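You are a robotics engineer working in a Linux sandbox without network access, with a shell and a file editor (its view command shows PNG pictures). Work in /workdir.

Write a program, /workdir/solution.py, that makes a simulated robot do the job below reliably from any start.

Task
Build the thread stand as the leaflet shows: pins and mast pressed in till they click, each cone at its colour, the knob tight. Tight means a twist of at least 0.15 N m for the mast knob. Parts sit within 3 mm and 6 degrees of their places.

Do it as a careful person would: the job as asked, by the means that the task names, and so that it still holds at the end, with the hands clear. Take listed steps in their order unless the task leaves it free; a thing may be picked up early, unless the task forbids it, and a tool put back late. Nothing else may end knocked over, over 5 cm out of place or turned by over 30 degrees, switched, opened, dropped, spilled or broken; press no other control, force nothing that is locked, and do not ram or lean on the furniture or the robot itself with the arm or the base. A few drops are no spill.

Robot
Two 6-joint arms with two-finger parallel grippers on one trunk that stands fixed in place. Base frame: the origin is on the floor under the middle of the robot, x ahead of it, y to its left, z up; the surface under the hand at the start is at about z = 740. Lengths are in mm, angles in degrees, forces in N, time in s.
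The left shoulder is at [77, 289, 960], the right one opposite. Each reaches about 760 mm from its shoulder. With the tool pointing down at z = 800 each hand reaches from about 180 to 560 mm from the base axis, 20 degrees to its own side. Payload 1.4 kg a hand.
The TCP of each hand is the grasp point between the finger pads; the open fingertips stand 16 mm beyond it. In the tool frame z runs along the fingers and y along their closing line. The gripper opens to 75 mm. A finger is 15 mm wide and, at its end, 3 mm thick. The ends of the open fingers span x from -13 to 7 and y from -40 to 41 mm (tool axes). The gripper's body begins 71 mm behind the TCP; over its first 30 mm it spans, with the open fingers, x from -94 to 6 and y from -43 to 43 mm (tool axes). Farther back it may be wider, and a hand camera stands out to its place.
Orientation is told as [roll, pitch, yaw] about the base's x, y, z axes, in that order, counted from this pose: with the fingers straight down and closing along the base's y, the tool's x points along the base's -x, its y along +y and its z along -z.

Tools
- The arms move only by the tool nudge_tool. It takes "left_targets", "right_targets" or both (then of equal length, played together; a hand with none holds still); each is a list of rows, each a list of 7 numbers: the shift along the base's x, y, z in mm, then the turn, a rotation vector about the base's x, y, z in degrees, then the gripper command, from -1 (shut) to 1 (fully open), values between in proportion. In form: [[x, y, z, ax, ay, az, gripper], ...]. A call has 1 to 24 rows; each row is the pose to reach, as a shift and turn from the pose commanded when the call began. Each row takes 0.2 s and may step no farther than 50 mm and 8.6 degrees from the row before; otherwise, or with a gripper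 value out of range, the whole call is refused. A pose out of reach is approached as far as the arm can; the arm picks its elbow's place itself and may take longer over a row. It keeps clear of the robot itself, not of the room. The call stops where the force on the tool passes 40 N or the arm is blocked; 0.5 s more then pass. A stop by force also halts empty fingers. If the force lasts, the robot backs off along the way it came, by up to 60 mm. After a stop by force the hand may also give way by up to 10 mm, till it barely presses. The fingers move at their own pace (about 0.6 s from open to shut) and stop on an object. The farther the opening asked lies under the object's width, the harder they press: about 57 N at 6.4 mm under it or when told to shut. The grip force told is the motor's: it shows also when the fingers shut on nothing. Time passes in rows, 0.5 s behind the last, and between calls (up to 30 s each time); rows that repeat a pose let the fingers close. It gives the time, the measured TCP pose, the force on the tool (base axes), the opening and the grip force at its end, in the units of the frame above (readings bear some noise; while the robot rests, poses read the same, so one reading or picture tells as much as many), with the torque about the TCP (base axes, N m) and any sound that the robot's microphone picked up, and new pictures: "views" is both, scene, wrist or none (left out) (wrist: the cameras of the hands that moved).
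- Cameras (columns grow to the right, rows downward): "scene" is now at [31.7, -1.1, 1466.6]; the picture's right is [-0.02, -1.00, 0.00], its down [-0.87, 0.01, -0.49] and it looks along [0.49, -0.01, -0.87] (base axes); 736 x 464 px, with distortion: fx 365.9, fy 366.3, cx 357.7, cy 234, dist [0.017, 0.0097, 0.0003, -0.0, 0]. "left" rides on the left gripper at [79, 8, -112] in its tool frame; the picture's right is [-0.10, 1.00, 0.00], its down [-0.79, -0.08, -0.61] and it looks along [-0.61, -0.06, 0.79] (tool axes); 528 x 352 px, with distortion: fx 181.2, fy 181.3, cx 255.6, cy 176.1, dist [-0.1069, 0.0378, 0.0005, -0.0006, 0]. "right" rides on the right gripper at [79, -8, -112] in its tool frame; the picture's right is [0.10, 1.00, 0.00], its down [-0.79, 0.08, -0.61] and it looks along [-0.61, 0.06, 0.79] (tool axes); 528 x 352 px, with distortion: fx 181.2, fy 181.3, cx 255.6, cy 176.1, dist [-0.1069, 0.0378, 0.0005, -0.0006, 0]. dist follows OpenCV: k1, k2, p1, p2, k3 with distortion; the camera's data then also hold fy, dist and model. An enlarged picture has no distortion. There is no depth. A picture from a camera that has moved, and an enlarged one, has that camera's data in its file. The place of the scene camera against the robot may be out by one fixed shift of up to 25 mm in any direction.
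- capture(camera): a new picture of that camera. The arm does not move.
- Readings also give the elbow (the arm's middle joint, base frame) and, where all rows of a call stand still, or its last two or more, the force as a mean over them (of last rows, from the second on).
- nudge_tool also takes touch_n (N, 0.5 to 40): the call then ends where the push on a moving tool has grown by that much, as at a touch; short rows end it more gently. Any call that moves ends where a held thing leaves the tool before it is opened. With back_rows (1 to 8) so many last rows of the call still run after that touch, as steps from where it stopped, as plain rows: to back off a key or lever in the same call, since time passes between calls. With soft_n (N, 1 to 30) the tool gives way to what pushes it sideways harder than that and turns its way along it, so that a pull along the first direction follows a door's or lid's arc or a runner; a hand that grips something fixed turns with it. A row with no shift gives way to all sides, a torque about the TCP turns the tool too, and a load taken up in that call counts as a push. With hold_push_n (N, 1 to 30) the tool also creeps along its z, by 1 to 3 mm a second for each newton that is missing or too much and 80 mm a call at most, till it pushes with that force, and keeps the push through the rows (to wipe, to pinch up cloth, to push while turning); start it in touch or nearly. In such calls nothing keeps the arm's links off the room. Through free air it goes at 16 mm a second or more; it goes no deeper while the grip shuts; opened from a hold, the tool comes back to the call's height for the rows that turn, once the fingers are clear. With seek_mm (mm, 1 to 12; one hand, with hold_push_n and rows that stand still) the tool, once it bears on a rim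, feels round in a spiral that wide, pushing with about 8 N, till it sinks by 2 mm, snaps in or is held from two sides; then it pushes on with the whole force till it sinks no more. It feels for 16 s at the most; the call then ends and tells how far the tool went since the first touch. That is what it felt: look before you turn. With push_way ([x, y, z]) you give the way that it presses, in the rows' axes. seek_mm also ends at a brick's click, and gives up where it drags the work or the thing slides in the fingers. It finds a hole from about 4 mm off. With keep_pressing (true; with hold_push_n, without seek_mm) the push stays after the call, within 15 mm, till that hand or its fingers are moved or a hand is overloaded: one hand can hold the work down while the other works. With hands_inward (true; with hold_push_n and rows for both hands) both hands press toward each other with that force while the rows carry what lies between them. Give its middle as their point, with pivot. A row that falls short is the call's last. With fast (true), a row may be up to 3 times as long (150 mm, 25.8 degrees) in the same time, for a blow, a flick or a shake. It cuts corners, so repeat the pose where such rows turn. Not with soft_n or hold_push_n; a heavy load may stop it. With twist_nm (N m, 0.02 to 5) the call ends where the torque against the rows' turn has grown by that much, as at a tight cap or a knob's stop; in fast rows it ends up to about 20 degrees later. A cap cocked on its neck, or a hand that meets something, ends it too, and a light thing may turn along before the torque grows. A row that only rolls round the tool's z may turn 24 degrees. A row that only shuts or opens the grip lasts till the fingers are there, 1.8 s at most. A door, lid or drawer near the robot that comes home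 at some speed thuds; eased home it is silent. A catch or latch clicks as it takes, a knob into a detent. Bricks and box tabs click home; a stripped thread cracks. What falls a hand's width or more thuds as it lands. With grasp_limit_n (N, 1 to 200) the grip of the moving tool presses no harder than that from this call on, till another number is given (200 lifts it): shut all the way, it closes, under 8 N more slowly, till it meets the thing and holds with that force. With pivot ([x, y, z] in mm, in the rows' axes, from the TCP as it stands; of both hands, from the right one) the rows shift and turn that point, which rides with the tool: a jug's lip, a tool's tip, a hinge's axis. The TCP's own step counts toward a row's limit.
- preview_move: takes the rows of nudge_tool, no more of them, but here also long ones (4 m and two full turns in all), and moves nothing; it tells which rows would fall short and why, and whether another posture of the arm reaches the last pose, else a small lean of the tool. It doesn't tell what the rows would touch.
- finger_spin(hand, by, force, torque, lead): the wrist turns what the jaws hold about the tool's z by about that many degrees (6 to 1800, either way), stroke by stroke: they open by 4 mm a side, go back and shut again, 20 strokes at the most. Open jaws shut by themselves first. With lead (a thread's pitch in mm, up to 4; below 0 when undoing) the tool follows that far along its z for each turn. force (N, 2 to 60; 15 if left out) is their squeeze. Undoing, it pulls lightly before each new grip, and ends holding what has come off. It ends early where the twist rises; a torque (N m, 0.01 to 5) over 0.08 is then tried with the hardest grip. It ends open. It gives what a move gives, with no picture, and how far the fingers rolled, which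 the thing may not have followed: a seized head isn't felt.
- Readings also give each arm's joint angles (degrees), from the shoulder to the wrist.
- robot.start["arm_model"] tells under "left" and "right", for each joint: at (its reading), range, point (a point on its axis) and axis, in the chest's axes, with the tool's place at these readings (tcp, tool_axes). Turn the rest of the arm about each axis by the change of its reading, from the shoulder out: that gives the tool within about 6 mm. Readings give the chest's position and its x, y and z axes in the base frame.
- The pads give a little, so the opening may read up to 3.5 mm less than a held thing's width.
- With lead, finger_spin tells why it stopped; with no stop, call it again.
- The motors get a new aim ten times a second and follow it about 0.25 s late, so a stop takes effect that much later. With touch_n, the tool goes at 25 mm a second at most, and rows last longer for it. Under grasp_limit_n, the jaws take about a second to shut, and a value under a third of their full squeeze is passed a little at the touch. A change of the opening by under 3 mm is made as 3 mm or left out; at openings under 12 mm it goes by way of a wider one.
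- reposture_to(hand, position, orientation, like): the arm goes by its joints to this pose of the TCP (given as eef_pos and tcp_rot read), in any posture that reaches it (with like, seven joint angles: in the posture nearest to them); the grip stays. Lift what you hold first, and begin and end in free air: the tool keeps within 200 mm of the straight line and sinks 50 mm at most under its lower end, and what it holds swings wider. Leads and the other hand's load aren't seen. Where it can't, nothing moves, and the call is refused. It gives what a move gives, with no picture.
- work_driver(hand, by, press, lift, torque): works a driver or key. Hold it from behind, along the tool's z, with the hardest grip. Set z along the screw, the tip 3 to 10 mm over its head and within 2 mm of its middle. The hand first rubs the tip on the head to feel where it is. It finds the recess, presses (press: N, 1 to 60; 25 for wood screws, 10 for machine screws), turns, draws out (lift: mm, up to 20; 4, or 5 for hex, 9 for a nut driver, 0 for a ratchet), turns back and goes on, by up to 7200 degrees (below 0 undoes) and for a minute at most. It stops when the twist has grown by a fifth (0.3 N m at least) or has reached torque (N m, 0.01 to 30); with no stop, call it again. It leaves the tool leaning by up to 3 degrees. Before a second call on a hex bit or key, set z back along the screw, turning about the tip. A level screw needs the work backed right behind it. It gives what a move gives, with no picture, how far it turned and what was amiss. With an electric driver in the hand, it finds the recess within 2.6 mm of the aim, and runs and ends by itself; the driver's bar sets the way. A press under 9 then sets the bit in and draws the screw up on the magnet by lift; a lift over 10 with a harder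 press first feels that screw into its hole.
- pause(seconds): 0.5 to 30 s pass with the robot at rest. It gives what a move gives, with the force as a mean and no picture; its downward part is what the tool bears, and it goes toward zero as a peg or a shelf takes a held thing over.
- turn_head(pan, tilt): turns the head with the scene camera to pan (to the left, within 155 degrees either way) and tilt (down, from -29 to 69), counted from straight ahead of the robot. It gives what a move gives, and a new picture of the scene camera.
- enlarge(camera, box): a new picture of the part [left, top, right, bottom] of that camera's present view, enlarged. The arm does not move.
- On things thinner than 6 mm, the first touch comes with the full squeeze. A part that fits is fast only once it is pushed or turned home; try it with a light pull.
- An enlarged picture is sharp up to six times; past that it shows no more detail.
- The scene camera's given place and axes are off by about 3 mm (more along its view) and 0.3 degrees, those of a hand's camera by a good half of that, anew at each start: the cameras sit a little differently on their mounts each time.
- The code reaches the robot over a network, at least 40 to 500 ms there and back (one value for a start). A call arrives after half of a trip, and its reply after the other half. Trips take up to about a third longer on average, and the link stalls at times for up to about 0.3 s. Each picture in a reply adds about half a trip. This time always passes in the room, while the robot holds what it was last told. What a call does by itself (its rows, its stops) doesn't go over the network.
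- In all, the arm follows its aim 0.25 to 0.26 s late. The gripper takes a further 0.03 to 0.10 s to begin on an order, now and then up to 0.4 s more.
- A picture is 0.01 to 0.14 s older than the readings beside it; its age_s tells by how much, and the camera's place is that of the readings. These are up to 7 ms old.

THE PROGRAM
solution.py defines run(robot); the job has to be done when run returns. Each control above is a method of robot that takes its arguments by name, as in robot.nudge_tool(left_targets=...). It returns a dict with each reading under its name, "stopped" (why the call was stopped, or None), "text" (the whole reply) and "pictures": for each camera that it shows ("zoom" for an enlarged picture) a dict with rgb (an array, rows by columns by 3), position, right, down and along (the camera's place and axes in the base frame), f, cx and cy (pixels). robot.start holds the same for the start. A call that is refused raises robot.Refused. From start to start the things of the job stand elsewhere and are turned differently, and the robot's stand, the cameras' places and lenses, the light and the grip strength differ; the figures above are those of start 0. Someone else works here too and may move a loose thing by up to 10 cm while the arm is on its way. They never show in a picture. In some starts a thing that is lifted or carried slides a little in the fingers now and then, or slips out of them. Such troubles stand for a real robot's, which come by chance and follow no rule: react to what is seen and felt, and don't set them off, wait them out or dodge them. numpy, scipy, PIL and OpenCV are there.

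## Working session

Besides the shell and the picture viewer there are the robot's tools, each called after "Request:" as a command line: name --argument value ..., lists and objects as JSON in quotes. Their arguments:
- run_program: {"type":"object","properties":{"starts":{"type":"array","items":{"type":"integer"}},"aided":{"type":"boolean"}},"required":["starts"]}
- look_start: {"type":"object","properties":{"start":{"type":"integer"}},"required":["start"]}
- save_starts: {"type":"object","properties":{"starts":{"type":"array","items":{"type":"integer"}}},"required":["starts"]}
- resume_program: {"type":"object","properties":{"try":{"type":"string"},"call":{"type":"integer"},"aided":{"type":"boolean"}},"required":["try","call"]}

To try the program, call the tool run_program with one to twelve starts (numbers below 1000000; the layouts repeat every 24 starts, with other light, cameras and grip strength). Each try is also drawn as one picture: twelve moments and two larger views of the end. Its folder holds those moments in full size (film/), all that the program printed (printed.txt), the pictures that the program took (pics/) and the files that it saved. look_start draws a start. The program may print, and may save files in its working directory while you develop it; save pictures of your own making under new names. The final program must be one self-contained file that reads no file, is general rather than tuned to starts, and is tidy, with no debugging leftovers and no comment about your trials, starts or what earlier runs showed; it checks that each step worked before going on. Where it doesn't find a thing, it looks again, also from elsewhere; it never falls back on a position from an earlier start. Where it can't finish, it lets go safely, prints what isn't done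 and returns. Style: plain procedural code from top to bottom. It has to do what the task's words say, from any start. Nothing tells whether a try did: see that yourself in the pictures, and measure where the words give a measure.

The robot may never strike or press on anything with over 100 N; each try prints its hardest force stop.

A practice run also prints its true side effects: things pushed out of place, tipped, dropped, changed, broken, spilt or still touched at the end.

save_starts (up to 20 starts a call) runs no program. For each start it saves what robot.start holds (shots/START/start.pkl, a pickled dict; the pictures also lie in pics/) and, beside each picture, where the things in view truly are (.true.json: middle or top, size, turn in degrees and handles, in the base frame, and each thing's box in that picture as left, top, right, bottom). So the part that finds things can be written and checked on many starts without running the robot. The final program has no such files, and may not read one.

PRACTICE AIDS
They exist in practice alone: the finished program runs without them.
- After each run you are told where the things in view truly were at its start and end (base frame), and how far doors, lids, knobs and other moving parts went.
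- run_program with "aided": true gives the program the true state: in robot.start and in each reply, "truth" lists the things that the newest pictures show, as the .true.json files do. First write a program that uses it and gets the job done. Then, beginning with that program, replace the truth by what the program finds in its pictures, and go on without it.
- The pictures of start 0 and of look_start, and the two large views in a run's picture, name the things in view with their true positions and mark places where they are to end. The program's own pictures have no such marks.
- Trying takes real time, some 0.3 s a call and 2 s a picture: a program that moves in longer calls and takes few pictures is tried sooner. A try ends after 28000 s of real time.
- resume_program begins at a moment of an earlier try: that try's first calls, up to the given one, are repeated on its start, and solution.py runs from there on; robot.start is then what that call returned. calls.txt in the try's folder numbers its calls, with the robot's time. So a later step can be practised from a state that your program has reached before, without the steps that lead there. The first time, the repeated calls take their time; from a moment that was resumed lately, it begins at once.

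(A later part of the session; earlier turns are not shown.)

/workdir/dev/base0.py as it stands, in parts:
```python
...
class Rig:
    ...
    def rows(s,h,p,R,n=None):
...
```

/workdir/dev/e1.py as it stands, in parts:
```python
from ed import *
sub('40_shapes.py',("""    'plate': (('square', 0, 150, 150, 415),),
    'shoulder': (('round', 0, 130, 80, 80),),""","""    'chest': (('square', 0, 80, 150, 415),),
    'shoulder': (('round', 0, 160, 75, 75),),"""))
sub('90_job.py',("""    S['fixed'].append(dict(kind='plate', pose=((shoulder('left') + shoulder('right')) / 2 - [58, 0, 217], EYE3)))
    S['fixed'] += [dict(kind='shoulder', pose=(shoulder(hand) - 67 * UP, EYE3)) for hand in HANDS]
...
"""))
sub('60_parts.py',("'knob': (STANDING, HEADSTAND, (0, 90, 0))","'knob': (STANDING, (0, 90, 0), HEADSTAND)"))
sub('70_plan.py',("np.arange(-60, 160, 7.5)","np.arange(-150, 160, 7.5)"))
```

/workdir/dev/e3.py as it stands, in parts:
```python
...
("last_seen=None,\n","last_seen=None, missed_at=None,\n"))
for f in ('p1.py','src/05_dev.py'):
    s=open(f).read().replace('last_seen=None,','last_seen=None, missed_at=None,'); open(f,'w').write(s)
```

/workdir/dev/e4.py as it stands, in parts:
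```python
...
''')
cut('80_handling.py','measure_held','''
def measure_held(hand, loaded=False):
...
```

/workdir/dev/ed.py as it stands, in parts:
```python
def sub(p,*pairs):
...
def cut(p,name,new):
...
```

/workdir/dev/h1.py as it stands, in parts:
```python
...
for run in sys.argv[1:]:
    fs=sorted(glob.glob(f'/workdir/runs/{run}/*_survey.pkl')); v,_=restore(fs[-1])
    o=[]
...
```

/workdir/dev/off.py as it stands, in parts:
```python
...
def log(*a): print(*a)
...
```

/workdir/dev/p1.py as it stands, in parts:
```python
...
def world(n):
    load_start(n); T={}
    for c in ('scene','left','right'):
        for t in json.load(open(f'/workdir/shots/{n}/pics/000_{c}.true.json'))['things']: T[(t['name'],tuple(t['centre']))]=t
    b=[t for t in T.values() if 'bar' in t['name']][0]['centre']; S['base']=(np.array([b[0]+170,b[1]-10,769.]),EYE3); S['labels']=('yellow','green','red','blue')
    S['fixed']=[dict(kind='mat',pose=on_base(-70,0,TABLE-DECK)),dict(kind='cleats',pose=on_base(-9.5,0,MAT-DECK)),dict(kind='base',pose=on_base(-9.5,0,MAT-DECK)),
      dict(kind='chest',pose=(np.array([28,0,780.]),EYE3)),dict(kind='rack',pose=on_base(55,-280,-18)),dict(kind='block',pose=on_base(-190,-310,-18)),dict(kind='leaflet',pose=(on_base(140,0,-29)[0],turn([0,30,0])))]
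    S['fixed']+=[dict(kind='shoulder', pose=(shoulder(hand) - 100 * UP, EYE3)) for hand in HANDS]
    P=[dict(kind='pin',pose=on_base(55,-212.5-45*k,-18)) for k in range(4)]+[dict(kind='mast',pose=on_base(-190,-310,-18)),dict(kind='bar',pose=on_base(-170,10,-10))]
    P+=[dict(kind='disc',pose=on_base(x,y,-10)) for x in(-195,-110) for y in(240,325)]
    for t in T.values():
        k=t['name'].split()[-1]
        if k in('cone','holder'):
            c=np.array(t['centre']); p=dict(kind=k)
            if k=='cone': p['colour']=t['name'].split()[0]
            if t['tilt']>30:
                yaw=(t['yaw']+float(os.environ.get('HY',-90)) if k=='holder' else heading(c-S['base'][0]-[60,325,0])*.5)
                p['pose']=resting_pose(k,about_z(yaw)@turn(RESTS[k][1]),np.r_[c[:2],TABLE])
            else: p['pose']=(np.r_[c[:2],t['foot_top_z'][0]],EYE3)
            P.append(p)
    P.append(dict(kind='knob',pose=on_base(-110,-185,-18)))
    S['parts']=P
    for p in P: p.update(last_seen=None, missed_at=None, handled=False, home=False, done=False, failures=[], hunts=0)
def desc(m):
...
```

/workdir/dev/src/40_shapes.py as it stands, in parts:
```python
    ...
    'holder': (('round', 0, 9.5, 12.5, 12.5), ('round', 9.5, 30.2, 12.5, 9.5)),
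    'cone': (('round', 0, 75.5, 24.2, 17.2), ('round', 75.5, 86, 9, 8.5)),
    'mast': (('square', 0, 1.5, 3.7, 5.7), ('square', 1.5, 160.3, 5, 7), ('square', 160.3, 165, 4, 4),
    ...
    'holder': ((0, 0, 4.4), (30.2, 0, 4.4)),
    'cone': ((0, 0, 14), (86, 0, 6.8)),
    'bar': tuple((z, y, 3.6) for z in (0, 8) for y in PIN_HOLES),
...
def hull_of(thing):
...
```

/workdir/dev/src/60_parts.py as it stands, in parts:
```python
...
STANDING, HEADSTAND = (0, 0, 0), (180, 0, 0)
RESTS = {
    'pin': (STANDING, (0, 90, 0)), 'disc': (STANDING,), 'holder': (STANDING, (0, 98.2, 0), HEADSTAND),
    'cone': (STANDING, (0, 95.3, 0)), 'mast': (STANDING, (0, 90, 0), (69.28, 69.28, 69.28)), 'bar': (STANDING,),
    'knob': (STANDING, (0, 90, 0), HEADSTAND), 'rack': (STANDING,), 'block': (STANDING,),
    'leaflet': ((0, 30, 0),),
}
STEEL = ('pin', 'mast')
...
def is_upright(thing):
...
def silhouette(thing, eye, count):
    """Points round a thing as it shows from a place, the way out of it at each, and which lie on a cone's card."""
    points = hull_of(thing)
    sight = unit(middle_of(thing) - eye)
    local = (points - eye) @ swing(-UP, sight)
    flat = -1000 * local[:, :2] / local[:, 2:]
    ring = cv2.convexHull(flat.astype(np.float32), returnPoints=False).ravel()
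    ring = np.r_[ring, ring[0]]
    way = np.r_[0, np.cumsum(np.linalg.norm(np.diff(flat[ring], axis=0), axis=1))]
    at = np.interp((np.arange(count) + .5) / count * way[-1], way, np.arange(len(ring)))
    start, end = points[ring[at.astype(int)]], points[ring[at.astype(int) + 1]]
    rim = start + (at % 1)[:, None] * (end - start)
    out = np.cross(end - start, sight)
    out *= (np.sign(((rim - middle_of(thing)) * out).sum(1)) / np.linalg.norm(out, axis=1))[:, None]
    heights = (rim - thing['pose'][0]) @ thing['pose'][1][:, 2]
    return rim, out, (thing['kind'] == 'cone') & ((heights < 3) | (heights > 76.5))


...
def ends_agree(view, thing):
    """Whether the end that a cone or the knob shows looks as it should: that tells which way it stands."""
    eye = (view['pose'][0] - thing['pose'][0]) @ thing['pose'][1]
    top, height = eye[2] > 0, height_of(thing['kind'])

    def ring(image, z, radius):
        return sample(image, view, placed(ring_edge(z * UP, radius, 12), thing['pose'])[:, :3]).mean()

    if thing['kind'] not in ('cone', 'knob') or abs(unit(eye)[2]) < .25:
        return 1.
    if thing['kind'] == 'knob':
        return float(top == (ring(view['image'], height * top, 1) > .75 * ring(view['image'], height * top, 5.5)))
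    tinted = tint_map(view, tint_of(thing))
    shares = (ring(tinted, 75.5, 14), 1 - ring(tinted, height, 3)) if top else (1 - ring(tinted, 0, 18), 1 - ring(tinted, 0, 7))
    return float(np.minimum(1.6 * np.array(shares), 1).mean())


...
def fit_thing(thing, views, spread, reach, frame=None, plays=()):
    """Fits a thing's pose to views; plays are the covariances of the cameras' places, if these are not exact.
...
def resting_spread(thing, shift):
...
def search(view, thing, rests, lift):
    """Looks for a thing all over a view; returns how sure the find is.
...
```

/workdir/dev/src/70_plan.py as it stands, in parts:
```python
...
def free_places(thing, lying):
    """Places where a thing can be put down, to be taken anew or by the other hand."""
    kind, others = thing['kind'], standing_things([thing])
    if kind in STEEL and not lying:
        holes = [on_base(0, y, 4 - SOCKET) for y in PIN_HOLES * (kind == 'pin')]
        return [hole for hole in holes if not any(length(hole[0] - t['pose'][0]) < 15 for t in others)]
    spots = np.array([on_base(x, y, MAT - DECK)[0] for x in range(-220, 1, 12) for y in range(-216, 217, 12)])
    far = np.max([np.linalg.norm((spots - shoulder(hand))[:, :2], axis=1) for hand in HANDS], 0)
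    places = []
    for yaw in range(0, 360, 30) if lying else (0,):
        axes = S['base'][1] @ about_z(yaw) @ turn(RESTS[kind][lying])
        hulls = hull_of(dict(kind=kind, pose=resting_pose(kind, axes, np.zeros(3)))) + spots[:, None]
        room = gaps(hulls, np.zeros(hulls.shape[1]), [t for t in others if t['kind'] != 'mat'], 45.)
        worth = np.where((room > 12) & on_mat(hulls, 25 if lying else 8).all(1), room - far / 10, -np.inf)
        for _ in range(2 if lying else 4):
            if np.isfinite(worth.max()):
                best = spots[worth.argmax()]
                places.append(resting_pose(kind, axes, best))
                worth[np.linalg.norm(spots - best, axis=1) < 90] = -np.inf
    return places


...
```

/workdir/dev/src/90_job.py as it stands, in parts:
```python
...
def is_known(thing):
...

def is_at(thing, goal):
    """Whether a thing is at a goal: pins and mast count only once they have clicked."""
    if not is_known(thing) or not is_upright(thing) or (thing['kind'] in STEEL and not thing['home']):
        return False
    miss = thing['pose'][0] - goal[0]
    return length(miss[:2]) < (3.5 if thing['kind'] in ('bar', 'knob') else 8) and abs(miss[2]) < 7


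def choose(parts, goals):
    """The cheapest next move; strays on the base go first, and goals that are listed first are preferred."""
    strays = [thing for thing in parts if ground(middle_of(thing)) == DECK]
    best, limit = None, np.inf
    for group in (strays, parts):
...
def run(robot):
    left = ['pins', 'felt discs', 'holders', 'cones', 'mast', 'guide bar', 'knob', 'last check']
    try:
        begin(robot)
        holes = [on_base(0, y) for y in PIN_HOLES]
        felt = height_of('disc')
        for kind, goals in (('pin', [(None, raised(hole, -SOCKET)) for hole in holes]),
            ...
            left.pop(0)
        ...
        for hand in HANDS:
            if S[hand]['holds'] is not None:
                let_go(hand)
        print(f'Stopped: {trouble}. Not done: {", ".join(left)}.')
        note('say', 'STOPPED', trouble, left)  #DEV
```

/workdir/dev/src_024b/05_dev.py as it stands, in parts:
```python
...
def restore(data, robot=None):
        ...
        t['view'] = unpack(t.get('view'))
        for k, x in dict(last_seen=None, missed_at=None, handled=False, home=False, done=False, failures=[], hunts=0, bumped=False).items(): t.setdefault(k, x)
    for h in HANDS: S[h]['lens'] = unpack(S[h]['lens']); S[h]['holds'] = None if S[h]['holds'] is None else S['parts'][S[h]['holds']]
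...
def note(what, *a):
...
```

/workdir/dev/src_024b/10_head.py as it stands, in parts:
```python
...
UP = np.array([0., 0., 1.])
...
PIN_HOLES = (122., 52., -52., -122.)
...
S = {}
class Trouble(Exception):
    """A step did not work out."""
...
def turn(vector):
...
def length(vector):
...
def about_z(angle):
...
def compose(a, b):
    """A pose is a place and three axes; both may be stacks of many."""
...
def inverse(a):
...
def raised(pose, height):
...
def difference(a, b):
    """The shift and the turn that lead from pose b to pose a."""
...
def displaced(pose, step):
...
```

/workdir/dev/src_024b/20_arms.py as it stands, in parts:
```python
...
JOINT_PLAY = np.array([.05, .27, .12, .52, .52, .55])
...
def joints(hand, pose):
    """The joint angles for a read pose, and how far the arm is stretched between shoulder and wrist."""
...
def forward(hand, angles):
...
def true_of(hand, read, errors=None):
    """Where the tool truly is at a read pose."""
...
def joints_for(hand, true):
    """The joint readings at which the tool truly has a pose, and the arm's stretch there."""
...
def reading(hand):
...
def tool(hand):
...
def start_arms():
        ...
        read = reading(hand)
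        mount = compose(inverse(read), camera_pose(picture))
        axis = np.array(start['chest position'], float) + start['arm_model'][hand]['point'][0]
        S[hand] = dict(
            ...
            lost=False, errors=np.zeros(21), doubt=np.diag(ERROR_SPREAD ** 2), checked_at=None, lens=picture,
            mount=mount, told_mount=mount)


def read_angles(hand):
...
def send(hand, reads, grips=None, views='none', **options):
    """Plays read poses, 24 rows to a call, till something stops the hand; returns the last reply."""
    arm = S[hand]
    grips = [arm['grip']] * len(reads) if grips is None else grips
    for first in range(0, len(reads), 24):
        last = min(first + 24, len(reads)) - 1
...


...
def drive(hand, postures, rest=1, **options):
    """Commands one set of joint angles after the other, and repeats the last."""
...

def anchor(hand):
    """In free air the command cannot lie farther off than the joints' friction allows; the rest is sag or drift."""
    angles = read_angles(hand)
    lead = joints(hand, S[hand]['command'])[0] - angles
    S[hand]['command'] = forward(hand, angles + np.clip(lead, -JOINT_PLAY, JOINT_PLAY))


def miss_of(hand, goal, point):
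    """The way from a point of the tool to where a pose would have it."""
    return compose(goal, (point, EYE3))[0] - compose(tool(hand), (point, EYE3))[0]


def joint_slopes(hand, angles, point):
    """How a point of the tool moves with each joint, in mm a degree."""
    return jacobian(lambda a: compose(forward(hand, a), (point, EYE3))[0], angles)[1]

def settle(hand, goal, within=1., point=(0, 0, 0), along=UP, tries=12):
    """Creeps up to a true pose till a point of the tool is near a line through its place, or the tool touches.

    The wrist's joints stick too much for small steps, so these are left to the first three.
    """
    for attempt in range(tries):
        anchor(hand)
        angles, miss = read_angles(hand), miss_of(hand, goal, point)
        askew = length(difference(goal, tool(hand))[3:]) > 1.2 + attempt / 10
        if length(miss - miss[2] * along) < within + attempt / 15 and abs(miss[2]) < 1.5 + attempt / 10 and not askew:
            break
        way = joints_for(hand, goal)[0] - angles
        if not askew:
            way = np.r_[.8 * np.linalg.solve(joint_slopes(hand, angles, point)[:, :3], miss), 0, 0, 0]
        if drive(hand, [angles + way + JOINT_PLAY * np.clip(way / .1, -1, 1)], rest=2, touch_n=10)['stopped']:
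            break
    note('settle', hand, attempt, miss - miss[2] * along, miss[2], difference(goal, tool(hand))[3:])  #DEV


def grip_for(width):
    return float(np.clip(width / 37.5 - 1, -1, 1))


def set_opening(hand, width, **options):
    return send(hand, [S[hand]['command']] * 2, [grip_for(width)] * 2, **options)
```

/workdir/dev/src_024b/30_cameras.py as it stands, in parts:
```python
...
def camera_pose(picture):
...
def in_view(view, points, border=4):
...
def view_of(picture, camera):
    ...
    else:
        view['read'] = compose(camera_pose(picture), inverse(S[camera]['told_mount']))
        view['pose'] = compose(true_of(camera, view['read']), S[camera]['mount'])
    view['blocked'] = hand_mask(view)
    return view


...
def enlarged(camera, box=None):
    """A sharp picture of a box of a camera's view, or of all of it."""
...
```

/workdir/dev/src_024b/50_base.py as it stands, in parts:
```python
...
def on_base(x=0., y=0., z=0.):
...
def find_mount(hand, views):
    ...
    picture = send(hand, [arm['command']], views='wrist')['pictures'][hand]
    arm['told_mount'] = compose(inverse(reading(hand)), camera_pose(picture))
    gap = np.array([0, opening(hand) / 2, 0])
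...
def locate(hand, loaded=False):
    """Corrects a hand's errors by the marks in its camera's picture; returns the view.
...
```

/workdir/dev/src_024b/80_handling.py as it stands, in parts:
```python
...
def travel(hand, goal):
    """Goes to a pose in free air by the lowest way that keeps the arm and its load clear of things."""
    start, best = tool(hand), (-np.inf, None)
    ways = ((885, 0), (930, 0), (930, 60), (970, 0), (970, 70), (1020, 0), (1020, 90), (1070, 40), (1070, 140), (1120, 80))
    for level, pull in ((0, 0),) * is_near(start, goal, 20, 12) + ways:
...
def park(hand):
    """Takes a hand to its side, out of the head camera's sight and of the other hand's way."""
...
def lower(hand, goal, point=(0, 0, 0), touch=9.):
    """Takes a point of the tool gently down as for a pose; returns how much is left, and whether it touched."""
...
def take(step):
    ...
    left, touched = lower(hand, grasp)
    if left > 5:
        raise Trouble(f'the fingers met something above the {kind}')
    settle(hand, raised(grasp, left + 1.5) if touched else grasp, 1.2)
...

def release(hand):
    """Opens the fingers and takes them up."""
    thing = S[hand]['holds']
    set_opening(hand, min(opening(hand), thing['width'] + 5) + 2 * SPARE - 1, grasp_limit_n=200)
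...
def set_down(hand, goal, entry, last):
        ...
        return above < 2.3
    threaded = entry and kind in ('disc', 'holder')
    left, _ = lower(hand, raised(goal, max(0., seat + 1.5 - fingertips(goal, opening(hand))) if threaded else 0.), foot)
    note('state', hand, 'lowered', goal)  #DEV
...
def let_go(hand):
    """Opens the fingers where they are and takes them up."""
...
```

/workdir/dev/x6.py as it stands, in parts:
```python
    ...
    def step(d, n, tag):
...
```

```bash
cd /workdir/dev; cp -r src src_025; cat > e26.py <<'E'
from ed import *
sub('40_shapes.py',("(('round', 0, 75.5, 24.2, 17.2), ('round', 75.5, 86, 9, 8.5))","(('round', 0, 75, 24.15, 17.4), ('round', 75, 85, 9.8, 9.5))"),("(86, 0, 6.8)","(85, 0, 7.2)"))
sub('60_parts.py',("heights > 76.5","heights > 76"),("ring(tinted, 75.5, 14)","ring(tinted, 75, 14)"))
# 1 wind-up guard
cut('20_arms.py','anchor','''
def anchor(hand):
    """In free air the command cannot lie farther off than the joints' friction allows; returns the rest, taken as sag."""
    angles = read_angles(hand)
    lead = joints(hand, S[hand]['command'])[0] - angles
    allowed = np.clip(lead, -JOINT_PLAY, JOINT_PLAY)
    S[hand]['command'] = forward(hand, angles + allowed)
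    return lead - allowed


def is_hindered():
    """Whether the last move was hindered by the robot's own body, or had the forearm leaning on something."""
    return any(words in S['reading']['text'] for words in ('leant on', "robot's body"))
''')
cut('20_arms.py','settle','''
def settle(hand, goal, within=1., point=(0, 0, 0), along=UP, tries=12):
    """Creeps up to a true pose till a point of the tool is near a line through its place, or the tool touches.

    The wrist's joints stick too much for small steps, so these are left to the first three.
    Where the arm stays behind by more than it can sag, something is in its way and the push is taken back.
    """
    behind = np.zeros(6)
    for attempt in range(tries):
        behind += anchor(hand)
        angles, miss = read_angles(hand), miss_of(hand, goal, point)
        slopes = joint_slopes(hand, angles, point)
        if length(slopes @ behind) > 18:
            note('say', 'WOUND UP', behind, slopes @ behind)  #DEV
            drive(hand, [angles - behind], rest=2)
            anchor(hand)
            break
        askew = length(difference(goal, tool(hand))[3:]) > 1.2 + attempt / 10
        if length(miss - miss[2] * along) < within + attempt / 15 and abs(miss[2]) < 1.5 + attempt / 10 and not askew:
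            break
        way = joints_for(hand, goal)[0] - angles if askew else np.r_[.8 * np.linalg.solve(slopes[:, :3], miss), 0, 0, 0]
        aim = angles + way + JOINT_PLAY * np.clip(way / .1, -1, 1)
        if drive(hand, [aim], rest=2, touch_n=10)['stopped'] or is_hindered():
            break
    note('settle', hand, attempt, miss - miss[2] * along, miss[2], difference(goal, tool(hand))[3:])  #DEV
''')
sub('20_arms.py',("aim = angles + way + JOINT_PLAY * np.clip(way / .1, -1, 1)\n        if drive(hand, [aim], rest","target = angles + way + JOINT_PLAY * np.clip(way / .1, -1, 1)\n        if drive(hand, [target], rest"),
 ("        mount = compose(inverse(read), camera_pose(picture))\n",""),("mount=mount, told_mount=mount)","mount=compose(inverse(read), camera_pose(picture)))"))
sub('80_handling.py',("    start, best = tool(hand), (-np.inf, None)\n","    anchor(hand)\n    start, best = tool(hand), (-np.inf, None)\n"),
 ("    if left > 5:\n        raise Trouble(f'the fingers met something above the {kind}')","    if left > 5 or is_hindered():\n        raise Trouble(f'the hand met something on its way down to the {kind}')"))
# 2 reading instead of camera-derived read
sub('30_cameras.py',("""        view['read'] = compose(camera_pose(picture), inverse(S[camera]['told_mount']))
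        view['pose'] = compose(true_of(camera, view['read']), S[camera]['mount'])
""","""        view['pose'] = compose(tool(camera), S[camera]['mount'])
"""))
s=open('src/50_base.py').read()
s=s.replace("arm['told_mount'] = compose","told = compose").replace("arm['told_mount']","told").replace("view['read']","read").replace("    arm = S[hand]\n    view = enlarged(hand)\n","    arm, read = S[hand], reading(hand)\n    view = enlarged(hand)\n")
s=s.replace("pose = compose(true_of(hand, read), arm['mount'])","pose = compose(tool(hand), arm['mount'])").replace("pose=compose(true_of(hand, read), arm['mount'])","pose=compose(tool(hand), arm['mount'])")
open('src/50_base.py','w').write(s)
# 3 lying rests
sub('70_plan.py',("""    for yaw in range(0, 360, 30) if lying else (0,):
        axes = S['base'][1] @ about_z(yaw) @ turn(RESTS[kind][lying])
""","""    rests = [rest for rest in RESTS[kind] if rest not in (STANDING, HEADSTAND)]
    for yaw, rest in itertools.product(range(0, 360, 30), rests) if lying else [(0, STANDING)]:
        axes = S['base'][1] @ about_z(yaw) @ turn(rest)
"""))
# 4 cones
sub('80_handling.py',("""    threaded = entry and kind in ('disc', 'holder')
""","""    if kind == 'cone' and last:
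        if lower(hand, raised(goal, 6), foot)[0] > 5:
            return False
        locate(hand)
        settle(hand, raised(goal, 3), .6, foot)
        note('state', hand, 'lowered', goal)  #DEV
        return True
    threaded = entry and kind in ('disc', 'holder')
"""))
cut('90_job.py','is_at','''
def is_at(thing, goal):
    """Whether a thing is at a goal: pins and mast count only once they have clicked.

    Only a cone has so much play on its pin that it can sit badly; it is set down anew unless it is well centred.
    """
    if not is_known(thing) or not is_upright(thing) or (thing['kind'] in STEEL and not thing['home']):
        return False
    miss = thing['pose'][0] - goal[0]
    limit = {'cone': 2.3 + .15 * thing['placings'], 'bar': 3.5, 'knob': 3.5}.get(thing['kind'], 8)
    return length(miss[:2]) < limit and abs(miss[2]) < 7
''')
sub('90_job.py',("failures=[], hunts=0)","failures=[], hunts=0, placings=0)"),
 ("            if S[hand]['holds'] is not None:\n                let_go(hand)\n","            with contextlib.suppress(Trouble, robot.Refused):\n                if S[hand]['holds'] is not None:\n                    let_go(hand)\n                park(hand)\n"))
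sub('80_handling.py',("            release(hand)\n            return\n","            thing['placings'] += step['last']\n            release(hand)\n            return\n"))
sub('05_dev.py',("hunts=0, bumped","hunts=0, placings=0, bumped"))
E
python3 e26.py; grep -n "read\b" src/50_base.py; grep -n "hunts=0" p1.py drop1.py mock.py | cut -c1-100
```

```text
47:def fit_base(views, spread, reaches, colours=None):
59:    x, _, share, _ = fit_edges(scenes, np.diag(np.square(spread)), reaches)
143:    spread, start, reaches, needed = np.sqrt(np.trace(prior[3:, 3:])), np.zeros(6), (4, 2.5, 1.5), 25
145:    if spread > 1:
146:        rough = S['marks'][in_view(view, S['marks'][:, :3])][::2] if spread > 3 else marks_in(view)
147:        start = rough_turn(view, rough, min(3 * spread, 15))
148:        reaches, needed = (10, 8, 6, 4, 3, 2, 1.5), 120 if spread > 3 else 40
152:    note('locate', view, edges, spread, step, share, count)  #DEV
161:    arm, read = S[hand], reading(hand)
164:        gone = difference(read, arm['checked_at'])
168:    arm['checked_at'] = read
170:    _, slope = jacobian(lambda e: difference(compose(true_of(hand, read, e), arm['mount']), pose),
p1.py:25:    for p in P: p.update(last_seen=None, missed_at=None, handled=False, home=False, done=Fa
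```

```bash
cd /workdir/dev; for f in ../runs/02[34]_*/log.txt; do python3 - $f <<'E'
import sys,re,numpy as np
num=lambda s:np.array([float(x) for x in re.findall(r'-?\d+\.?\d*',s)])
done={};fin={}
for l in open(sys.argv[1]):
    m=re.search(r'DONE (yellow|green|red|blue) (\[.*\])',l)
    if m: done[m[1]]=num(m[2])[:2]; continue
    m=re.search(r'inspect (yellow|green|red|blue) (\S+ \S+) (\[.*\])',l)
    if m and m[1] in done: fin[m[1]]=(num(m[3])[:2],m[2])
for c in fin:
    if np.linalg.norm(fin[c][0]-done[c])>.8: print(sys.argv[1],c,done[c],fin[c])
E
done
```

```text
../runs/023_start39/log.txt blue [ 4. -1.] (array([ 3. , -0.7]), '0.8 0.75')
../runs/023_start55/log.txt blue [0.9 0.2] (array([3. , 0.6]), '0.81 0.73')
../runs/023_start56/log.txt blue [ 3.1 -0.7] (array([ 2.2, -0.6]), '0.85 0.69')
../runs/023_start67/log.txt yellow [ 1.6 -0.1] (array([2.4, 0.1]), '0.85 0.7')
../runs/023_start85/log.txt red [1.5 1.5] (array([3.3, 0.4]), '0.78 0.62')
../runs/024_start46/log.txt yellow [ 1.  -0.3] (array([ 2.8, -0.5]), '0.83 0.7')
```

```bash
cd /workdir/dev; cat > c5.py <<'E'
from off import *
import re,off; off.note=lambda *a:None
for run,c in (('023_start55','blue'),('023_start85','red'),('024_start46','yellow'),('023_start39','blue'),('023_start67','yellow')):
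    L=open(f'/workdir/runs/{run}/log.txt').read().split('\n'); k=[i for i,l in enumerate(L) if f'DONE {c}' in l][0]; n0=int(re.match(r'\[(\d+)',L[k])[1])-1
    ev=[(int(re.match(r'\[(\d+)',l)[1]),' '.join(l.split()[3:6])) for l in L[k:] if 'PLAN' in l or 'pushed' in l or 'TROUBLE' in l]
    for f in sorted(glob.glob(f'/workdir/runs/{run}/*_survey.pkl')+glob.glob(f'/workdir/runs/{run}/*_inspect.pkl')):
        n=int(os.path.basename(f)[:4])
        if n<n0: continue
        v,_=restore(f); t=[p for p in S['parts'] if p.get('colour')==c][0]
        goal=on_base(0,PIN_HOLES[list(S['labels']).index(c)],4.8); t['pose']=goal
        if not in_view(v,hull_of(t)).all(): continue
        p,sh=fit_thing(t,[v],resting_spread(t,2.),3.5); ev.append((n-.5,f'{f[-8:-4]} {(p[0]-goal[0])[:2]} {sh:.2f}'))
    print(run,c,' | '.join(e for _,e in sorted(ev)))
E
python3 c5.py
```

```text
023_start55 blue pect [1.2 0.1] 0.83 | rvey [1.3 0. ] 0.77 | rvey [1.2 0. ] 0.76 | PLAN mast right | pect [1.2 0.1] 0.83 | rvey [ 1.4 -0. ] 0.77 | rvey [ 1.3 -0. ] 0.76 | PLAN bar right | pect [1.4 0.1] 0.81 | rvey [1.3 0. ] 0.76 | rvey [1.3 0. ] 0.76 | PLAN knob right | rvey [1.4 0. ] 0.77 | pect [2.9 0.7] 0.85 | pect [2.9 0.6] 0.86
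023_start85 red pect [1.6 1.5] 0.84 | rvey [1.1 1.2] 0.78 | PLAN green left | pect [1.4 1.5] 0.80 | rvey [1.  1.4] 0.81 | PLAN yellow left | rvey [1.  1.3] 0.81 | rvey [1.  1.4] 0.81 | PLAN mast right | pect [3.7 0.3] 0.84 | rvey [-1.6  0.1] 0.71 | rvey [-0.7  0.1] 0.72 | PLAN bar left | pect [3.6 0.2] 0.84 | rvey [-1.5  0. ] 0.70 | rvey [-1.5  0.1] 0.70 | PLAN knob left | rvey [-1.8  0.3] 0.70 | pect [3.3 0.5] 0.80 | pect [3.3 0.4] 0.79 | pect [3.3 0.5] 0.80
024_start46 yellow pect [ 1.  -0.3] 0.84 | rvey [ 1.6 -0. ] 0.83 | rvey [ 1.6 -0. ] 0.83 | PLAN mast right | pect [-2.4 -0.8] 0.19 | rvey [-2.8 -1.2] 0.36 | rvey [-2.7 -1.2] 0.39 | PLAN bar left | pect [-2.5 -0.7] 0.20 | rvey [-2.8 -1.2] 0.40 | rvey [-2.7 -1.3] 0.41 | PLAN knob right | rvey [-2.7 -1.1] 0.38 | pect [ 2.8 -0.5] 0.84 | pect [ 2.8 -0.5] 0.83
023_start39 blue pect [ 4. -1.] 0.89 | rvey [ 2.8 -0.6] 0.79 | PLAN yellow left | rvey [ 2.8 -0.6] 0.77 | PLAN green left | rvey [ 2.3 -0.3] 0.74 | PLAN green left | rvey [ 2.8 -0.6] 0.80 | rvey [0.5 0.6] 0.59 | PLAN mast right | pect [ 3.8 -0.9] 0.87 | rvey [ 2.2 -0.2] 0.74 | rvey [ 2.7 -0.5] 0.78 | PLAN bar right | pect [ 3.7 -0.8] 0.87 | rvey [ 2.7 -0.5] 0.80 | rvey [ 2.6 -0.5] 0.78 | PLAN knob right | rvey [ 2.8 -0.5] 0.78 | pect [ 3.  -0.7] 0.89 | pect [ 2.9 -0.7] 0.87
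023_start67 yellow pect [2.4 0. ] 0.85 | rvey [ 2.2 -0.2] 0.81 | PLAN blue right | rvey [ 2.2 -0.2] 0.83 | PLAN green left | rvey [ 2.2 -0.2] 0.81 | PLAN green right | pect [ 2.3 -0.1] 0.86 | rvey [ 2.1 -0.2] 0.84 | rvey [ 2.1 -0.2] 0.83 | PLAN mast right | pect [ 2.5 -0. ] 0.84 | rvey [ 2.1 -0.2] 0.82 | rvey [ 2.1 -0.2] 0.81 | PLAN bar right | pect [ 2.3 -0. ] 0.89 | rvey [ 2.1 -0.2] 0.82 | rvey [ 2.1 -0.2] 0.81 | PLAN knob right | TROUBLE the knob | rvey [ 2.1 -0.2] 0.82 | PLAN knob right | TROUBLE the knob | rvey [ 2.1 -0.2] 0.81 | PLAN knob right | rvey [ 2.1 -0.1] 0.81 | pect [2.5 0.2] 0.85 | pect [2.5 0.2] 0.88
```

```bash
cd /workdir/runs; for r in 023_start85 024_start46; do echo == $r; awk '/PLAN mast/{p=1} /DONE mast/{p=0} p' $r/log.txt | grep -v "say head\|   lead\|locate" | cut -c1-210 | head -34; done
```

```text
== 023_start85
[517 887s] ==== PLAN mast right 14.99 from [-190. -311.  -18.] up to [  0.   0. -12.] last grip [ -0.   -3.2 110.1] tilt 37 margin 71 J [ -4.  -2. 138.  54.  55. -93.] > tilt 38 margin 41 J [ 36.  50.  62.  50.
[517 887s] travel right 970 0 2.0 25
[521 897s] take mast [-0.7  0.5  0.2  0.1  0.4  2.6] 0.84 ev 0.94 w 24.1
[522 899s] settle right 1 [ 0.7 -0.4  0. ] 1.48 [ 0.  -0.9  0.3]
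[525 907s] settle right 2 [0.8 0.  0. ] -0.19 [ 0.1  0.5 -0.6]
[526 908s] shut right at [ 242.1 -250.   862.6] miss [-1.5  0.1  1.2 -0.1 -0.5  0.6] F [0.9, -0.7, 0.6] T [0.02, 0.02, -0.04] w 9.1 g 59.9
[528 911s] travel right 1070 40 1.17 24
[529 911s]   SAYS nudge_tool None | right hand out of reach, approached as far as the arm can: row 4 (row 4: joint 4 at its end (1 is at the shoulder); short by 20.0 mm and 3.0 degrees)
[533 915s] held mast [-0.4  0.8 -1.7 -0.2 -0.3 -0.1] 1.0 ev 0.98 w 9.1
[533 915s] say offer 0 0
[540 934s] settle right 4 [ 0.3 -0.3  0. ] 1.06 [ 0.3  0.  -0. ]
[541 936s] say dipped [1.7 0.2 1.3] [1.1, -0.9, 10.1]
[544 938s] say dip [0.7 1.  0.4] read [ 1.2 -1.1  2.2] tilt 0.81 [-2.7, -3.6, 12.1]
[545 940s] travel right 0 0 2.0 1
[549 942s] held mast [ 0.7 -0.5 -1.4 -0.1  1.1 -0.2] 0.97 ev None w 9.1
[549 942s] say offer 0 0
[555 952s] settle right 4 [ 0.4 -0.4  0. ] 1.49 [ 0.3 -0.1 -0.1]
[556 953s] say dipped [-0.4 -0.   4.6] [-3.8, -2.6, -1.0]
[559 955s] say dip [-0.3 -0.5  6.5] read [-0.3 -0.3  7.4] tilt 0.64 [-0.3, 1.1, 0.0]
[560 957s] press 2 right at [434.5  60.5 866.4] miss [ 0.6 -0.5  0.4  0.2  0.4  0.1] F [1.4, 0.7, 4.7] T [-0.1, 0.07, -0.03] w 9.1 g 60.2
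[561 959s] press 8 right at [433.9  60.1 865.4] miss [-0.1 -0.8 -0.6  0.3  0.1 -0. ] F [1.4, 0.0, 8.6] T [-0.13, 0.08, 0.05] w 9.1 g 60.1
[562 960s] press 14 right at [434.   59.7 864.2] miss [ 0.1 -1.3 -1.8  0.1  0.1 -0. ] F [-0.7, -0.9, 10.9] T [-0.09, 0.08, 0.01] w 9.1 g 59.7
[563 962s] press 20 right at [433.9  59.2 863. ] miss [-0.  -1.8 -3.  -0.   0.2  0. ] F [-4.0, -2.3, 14.9] T [-0.08, 0.02, 0.03] w 9.1 g 60.1
[564 962s]   SAYS nudge_tool None | heard: snap
[564 963s] press 26 right at [432.7  60.5 860.9] miss [-1.2 -0.5 -5.1  0.1 -0.   0.1] F [-2.5, -1.6, 19.7] T [-0.12, 0.07, 0.02] w 9.1 g 59.8
[564 963s] press 32 right at [432.7  60.5 860.9] miss [-1.2 -0.5 -5.1  0.1 -0.   0.1] F [-2.5, -1.6, 19.7] T [-0.12, 0.07, 0.02] w 9.1 g 59.8
[565 964s] press eased right at [432.6  63.2 865.3] miss [-1.4  2.2 -0.7  0.7  0.1  0.3] F [-2.5, -2.5, 0.4] T [0.35, 0.0, 0.01] w 9.1 g 59.8
[567 968s] travel right 885 0 2.0 24
[571 975s] say inspect mast 0.83 0.88 [-0.1  0.   0.1  0.   0.  -0.1] True
== 024_start46
[506 709s] ==== PLAN mast right 9.78 from [-190. -310.  -18.] up to [  0.   0. -12.] last grip [  0.    1.5 112.8] tilt 22 margin 107 J [-23.  11. 129.  50.  69.  61.] > tilt 23 margin 16 J [ 25.  49.  67.  54.
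[506 709s] travel right 885 0 2.0 8
[509 713s] take mast [-0.7 -0.1  0.4  0.1  0.5  0.5] 0.74 ev 0.82 w 23.7
[510 714s] settle right 1 [-0.7 -0.   0. ] 0.4 [ 0.1 -0.   0.7]
[511 719s] settle right 0 [0.9 0.  0. ] 0.68 [-0.  -0.2  0.7]
[512 720s] shut right at [ 291.3 -284.5  863.4] miss [-0.4  0.1 -0.9  0.   0.1 -0.7] F [0.1, -0.8, 1.1] T [-0.03, 0.03, 0.02] w 9.3 g 56.0
[514 723s] travel right 1120 80 -1.47 20
[518 728s] held mast [-0.1 -0.7  0.8  0.1  0.2 -0.5] 0.76 ev None w 9.1
[518 728s] say offer 0 0
[527 738s] settle right 7 [-0.1  0.2  0. ] 0.54 [ 0.2 -0.1 -0.1]
[528 740s] say dipped [0.7 0.8 3.6] [0.2, -0.3, 0.2]
[531 741s] say dip [-0.3 -0.   9. ] read [0.2 0.1 9.1] tilt 0.83 [2.2, 0.7, 0.9]
[532 743s] press 2 right at [482.2  25.8 869.6] miss [-0.1 -0.3 -0.1  0.3  0.1  0.1] F [3.1, 0.4, 3.3] T [-0.09, -0.03, 0.01] w 9.1 g 55.9
[533 744s] press 8 right at [482.2  24.7 867.8] miss [-0.1 -1.3 -1.9  0.   0.2  0. ] F [-2.9, -1.4, 5.1] T [-0.01, -0.06, 0.0] w 9.1 g 56.5
[534 745s] press 14 right at [480.7  24.8 866.2] miss [-1.6 -1.2 -3.5 -0.   0.3  0.1] F [0.5, -0.8, 12.6] T [-0.16, -0.01, -0.04] w 9.1 g 55.5
[535 745s]   SAYS nudge_tool None | heard: snap
[535 746s] press 20 right at [480.1  24.7 864.4] miss [-2.2 -1.4 -5.3 -0.2  0.4  0.1] F [1.6, -0.8, 15.3] T [-0.23, 0.03, 0.0] w 9.1 g 55.9
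[535 746s] press 26 right at [480.1  24.7 864.4] miss [-2.2 -1.4 -5.3 -0.2  0.4  0.1] F [1.6, -0.8, 15.3] T [-0.23, 0.03, 0.0] w 9.1 g 55.9
[536 748s] press eased right at [482.7  26.  868.5] miss [ 0.4 -0.1 -1.2  0.2  0.2  0. ] F [3.4, 1.0, 2.6] T [0.0, 0.03, 0.0] w 9.1 g 55.9
[538 751s] travel right 885 0 2.0 19
[541 756s] say inspect mast 0.8 0.85 [-0.1  0.2  0.1  0.1  0.1  0.8] True
```

```bash
cd /workdir/runs; ls 024_start46/05[0-4]*.jpg 023_start85/05[1-7]*.jpg | tr '\n' ' '; cd ../dev; python3 mont.py /tmp/a.png 3 0.8 ../runs/024_start46/0506_survey.jpg ../runs/024_start46/0518_heldH.jpg ../runs/024_start46/0541_inspect.jpg ../runs/023_start85/0533_heldH.jpg ../runs/023_start85/0549_heldH.jpg ../runs/023_start85/0571_inspect.jpg
```

```text
023_start85/0515_inspect.jpg 023_start85/0515_survey.jpg 023_start85/0517_inspect.jpg 023_start85/0517_survey.jpg 023_start85/0521_take.jpg 023_start85/0533_held.jpg 023_start85/0533_heldH.jpg 023_start85/0544_gauge.jpg 023_start85/0549_held.jpg 023_start85/0549_heldH.jpg 023_start85/0559_gauge.jpg 023_start85/0571_inspect.jpg 023_start85/0571_survey.jpg 023_start85/0573_inspect.jpg 023_start85/0573_survey.jpg 023_start85/0577_take.jpg 024_start46/0504_inspect.jpg 024_start46/0504_survey.jpg 024_start46/0506_inspect.jpg 024_start46/0506_survey.jpg 024_start46/0509_take.jpg 024_start46/0518_held.jpg 024_start46/0518_heldH.jpg 024_start46/0531_gauge.jpg 024_start46/0541_inspect.jpg 024_start46/0541_survey.jpg 024_start46/0543_inspect.jpg 024_start46/0543_survey.jpg 024_start46/0547_take.jpg 
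```

View /tmp/a.png

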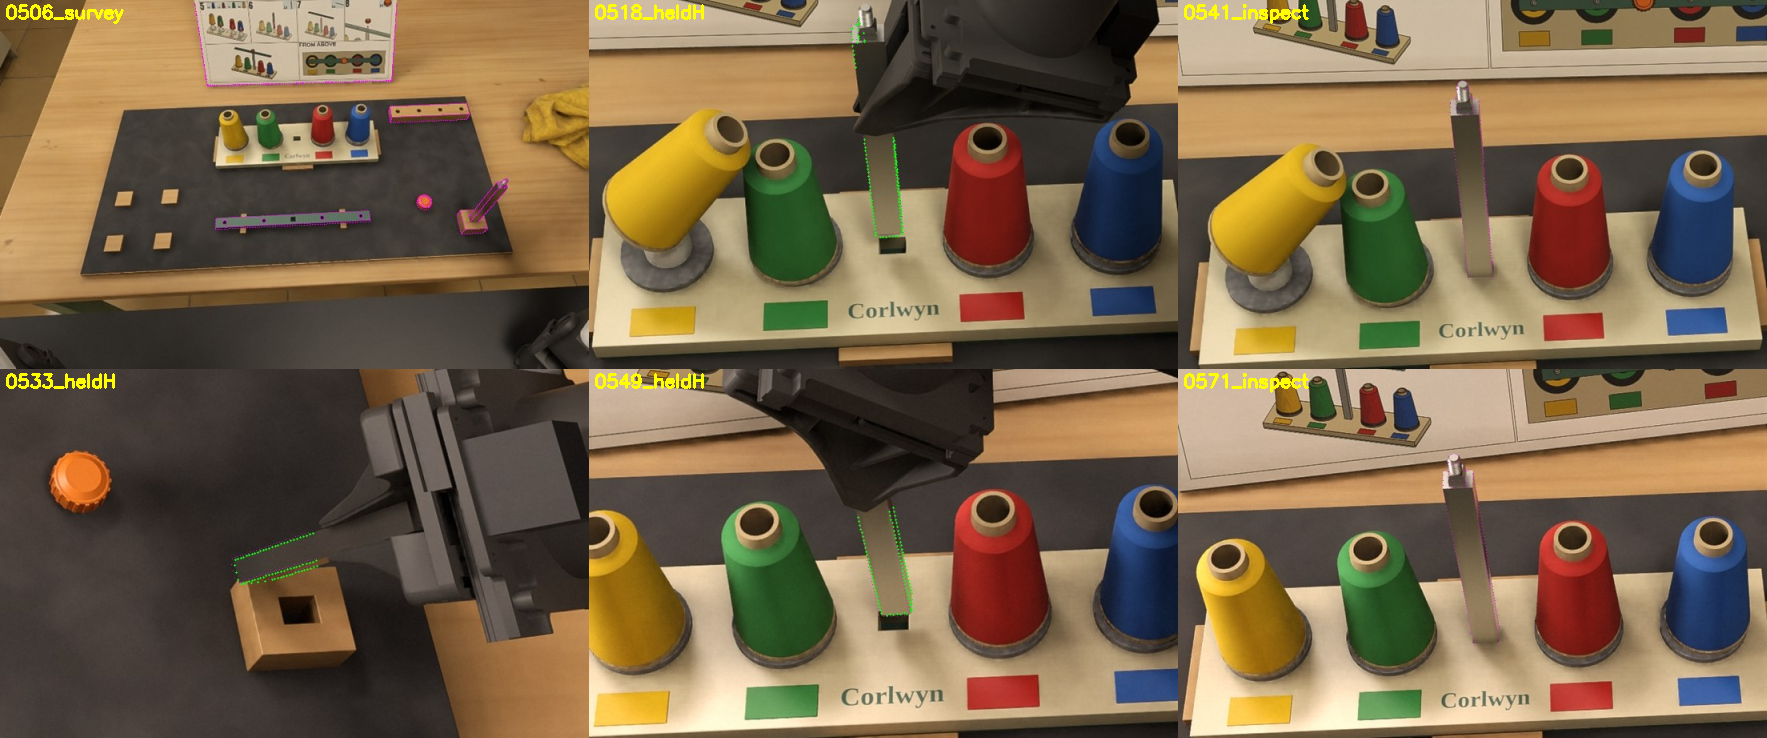

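```bash
cd /workdir/dev; cat > c6.py <<'E'
from off import *
def load(run):
    T=[]
    with open(f'/workdir/runs/{run}/trace.pkl','rb') as f:
        while 1:
            try: T.append(pickle.load(f))
            except EOFError: return T
if __name__=='__main__':
  for run,lo,hi in (('023_start85',527,535),('024_start46',505,518)):
    for n,kw,r,c in load(run):
        if lo<=n<=hi:
            h='left' if 'left_targets' in kw else 'right'; rows=np.array(kw[h+'_targets'])
            print(run,n,h,len(rows),'t',r['time'],'to',displaced(c[h][0],rows[-1][:6])[0],'got',r[h+'_eef_pos'],r[h+'_joint angles'],r['stopped'])
E
python3 c6.py; grep -h "out of reach" ../runs/02[2-4]_*/log.txt | grep -v "robot's body" | cut -c1-220 | awk 'NR<=3 || NR>20'; grep -c "out of reach" ../runs/02[2-4]_*/log.txt | grep -v ":0"; cat ../runs/024_start46/calls.txt | sed -n '505,520p' | cut -c1-150; ls ../runs/024_start46/film
```

```text
023_start85 527 right 4 t 909.9 to [ 244.3 -253.3  888. ] got [244.5, -252.6, 886.1] [-3.9, -5.1, 0.0, 133.7, 63.7, 54.9, -97.4] None
023_start85 528 right 3 t 911.4 to [ 242.8 -252.5  909.8] got [242.5, -251.4, 907.1] [-3.6, -7.7, 0.0, 130.8, 69.0, 54.9, -97.4] None
023_start85 529 right 24 t 913.1 to [ 431.5   30.9 1003.5] got [231.2, -257.9, 991.6] [-12.6, -21.8, 0.0, 122.6, 87.0, 48.9, -110.0] None
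023_start85 530 right 6 t 915.1 to [443.4  44.5 888.8] got [240.0, -241.7, 882.5] [-5.9, -15.5, 0.0, 143.6, 55.8, 49.1, -102.1] None
023_start85 534 right 24 t 922.6 to [348.3 -94.  875.3] got [349.1, -93.8, 874.1] [26.6, 13.0, 0.0, 116.8, 33.6, 58.4, -58.4] None
023_start85 535 right 23 t 928.0 to [441.1  43.6 875.1] got [442.9, 45.1, 875.5] [36.5, 48.9, 0.0, 60.4, 52.7, 62.4, -44.6] None
024_start46 507 right 10 t 712.6 to [ 299.5 -295.2  955.2] got [297.9, -296.3, 956.4] [-22.8, 1.6, 0.0, 115.5, 72.0, 69.0, 61.2] None
024_start46 510 right 3 t 714.4 to [ 295.7 -293.8  947.5] got [295.4, -293.8, 948.7] [-22.4, 2.6, 0.0, 116.5, 71.3, 69.0, 61.0] None
024_start46 511 right 19 t 718.9 to [ 296.  -294.3  860.4] got [294.5, -294.1, 861.5] [-22.6, 11.5, 0.0, 128.6, 50.7, 69.0, 60.9] None
024_start46 512 right 2 t 720.0 to [ 295.9 -294.5  860.4] got [295.0, -294.0, 861.3] [-22.6, 11.5, 0.0, 128.6, 50.5, 68.9, 60.9] None
024_start46 513 right 4 t 721.4 to [ 294.  -293.6  889.7] got [295.2, -293.8, 888.6] [-22.5, 7.6, 0.0, 125.8, 56.8, 69.0, 61.0] None
024_start46 514 right 3 t 722.6 to [ 294.1 -293.3  912.4] got [295.0, -293.1, 911.1] [-22.3, 4.9, 0.0, 123.1, 61.8, 69.0, 61.0] None
024_start46 515 right 22 t 727.7 to [487.7  11.8 900. ] got [483.1, 13.5, 900.6] [25.9, 48.0, 0.0, 61.8, 61.0, 69.2, 112.0] None
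[1120 1629s] say STOPPED a mast is out of reach ['mast', 'guide bar', 'knob', 'last check']
[529 911s]   SAYS nudge_tool None | right hand out of reach, approached as far as the arm can: row 4 (row 4: joint 4 at its end (1 is at the shoulder); short by 20.0 mm and 3.0 degrees)
[643 1052s] say STOPPED a knob is out of reach ['knob', 'last check']
[755 1320s]   SAYS nudge_tool None | left hand out of reach, approached as far as the arm can: row 1 (row 1: the arm can't take that pose from this posture; short by 12.0 mm and 1.0 degrees)
[778 1354s]   SAYS nudge_tool None | left hand out of reach, approached as far as the arm can: row 2 (row 2: the arm can't take that pose from this posture; short by 10.0 mm and 1.0 degrees)
[801 1390s]   SAYS nudge_tool None | left hand out of reach, approached as far as the arm can: row 1 (row 1: the arm can't take that pose from this posture; short by 11.0 mm and 1.0 degrees)
[824 1426s]   SAYS nudge_tool None | left hand out of reach, approached as far as the arm can: row 1 (row 1: the arm can't take that pose from this posture; short by 23.0 mm and 3.0 degrees)
[859 1493s]   SAYS nudge_tool None | left hand out of reach, approached as far as the arm can: row 7 (row 7: the arm can't take that pose from this posture; short by 10.0 mm and 0.0 degrees)
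[860 1496s]   SAYS nudge_tool None | left hand out of reach, approached as far as the arm can: row 1 (row 1: the arm can't take that pose from this posture; short by 9.0 mm and 1.0 degrees)
[440 712s]   SAYS nudge_tool None | right hand out of reach, approached as far as the arm can: row 5 (row 5: joint 4 at its end (1 is at the shoulder); short by 7.0 mm and 0.0 degrees)
../runs/023_start45/log.txt:1
../runs/023_start85/log.txt:1
../runs/024_start26/log.txt:1
../runs/024_start33/log.txt:1
../runs/024_start42/log.txt:329
../runs/024_start47/log.txt:1
505 709.6 s enlarge
506 709.8 s enlarge
507 712.6 s nudge_tool
508 712.8 s enlarge
509 712.9 s enlarge
510 714.4 s nudge_tool
511 718.9 s nudge_tool
512 720.0 s nudge_tool
513 721.4 s nudge_tool
514 722.6 s nudge_tool
515 727.7 s nudge_tool
516 727.8 s enlarge
517 727.9 s enlarge
518 728.0 s enlarge
519 729.8 s nudge_tool
520 729.8 s enlarge
00_0s.png
01_44s.png
02_81s.png
03_145s.png
04_202s.png
05_292s.png
06_402s.png
07_563s.png
08_732s.png
09_907s.png
10_1065s.png
11_1227s.png
```

```bash
cd /workdir/runs; for f in 02[0-4]_*/log.txt; do echo "$f: $(grep -h 'say lost\|is not where it was\|say HUNT' $f | head -5 | sed 's/say //; s/TROUBLE//' | cut -c1-45 | tr '\n' '|')"; done | cut -c1-250; cd ../dev; python3 mont.py /tmp/a.png 3 0.8 ../runs/024_start46/film/08_732s.png ../runs/024_start46/film/09_907s.png ../runs/024_start46/film/10_1065s.png ../runs/024_start46/0504_inspect.jpg ../runs/024_start46/0518_held.jpg ../runs/024_start46/0547_take.jpg
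```

```text
020_start19/log.txt: 
020_start20/log.txt: 
020_start37/log.txt: 
020_start4/log.txt: 
020_start7/log.txt: [426 608s]  the holder is not where it was|[440 630s]  the holder is not where it was|[454 652s]  the holder is not where it was|
020_start8/log.txt: 
021_start28/log.txt: [314 414s]  the holder is not where it was|
021_start31/log.txt: 
021_start32/log.txt: [335 529s] HUNT disc|[357 570s] HUNT disc|
021_start43/log.txt: [375 503s]  the holder is not where it was|
021_start44/log.txt: 
021_start61/log.txt: 
022_start61/log.txt: 
023_start39/log.txt: [373 517s]  the holder is not where it was|[381 534s]  the holder is not where it was|[389 553s]  the holder is not where it was|[397 571s]  the holder is not where it was|[455 670s] HUNT holder|
023_start45/log.txt: [506 778s] HUNT yellow|[578 879s] HUNT yellow|[875 1274s] lost bar 0.79 0.23|[876 1274s] HUNT mast|[896 1312s] HUNT mast|
023_start52/log.txt: 
023_start55/log.txt: 
023_start56/log.txt: 
023_start67/log.txt: [633 997s]  the knob is not where it was|
023_start68/log.txt: 
023_start85/log.txt: 
024_start24/log.txt: 
024_start26/log.txt: [631 1025s] HUNT knob|[637 1038s] HUNT knob|
024_start30/log.txt: 
024_start33/log.txt: [401 534s] HUNT holder|[407 542s] HUNT holder|
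024_start35/log.txt: 
024_start40/log.txt: 
024_start42/log.txt: 
024_start46/log.txt: 
024_start47/log.txt: 
```

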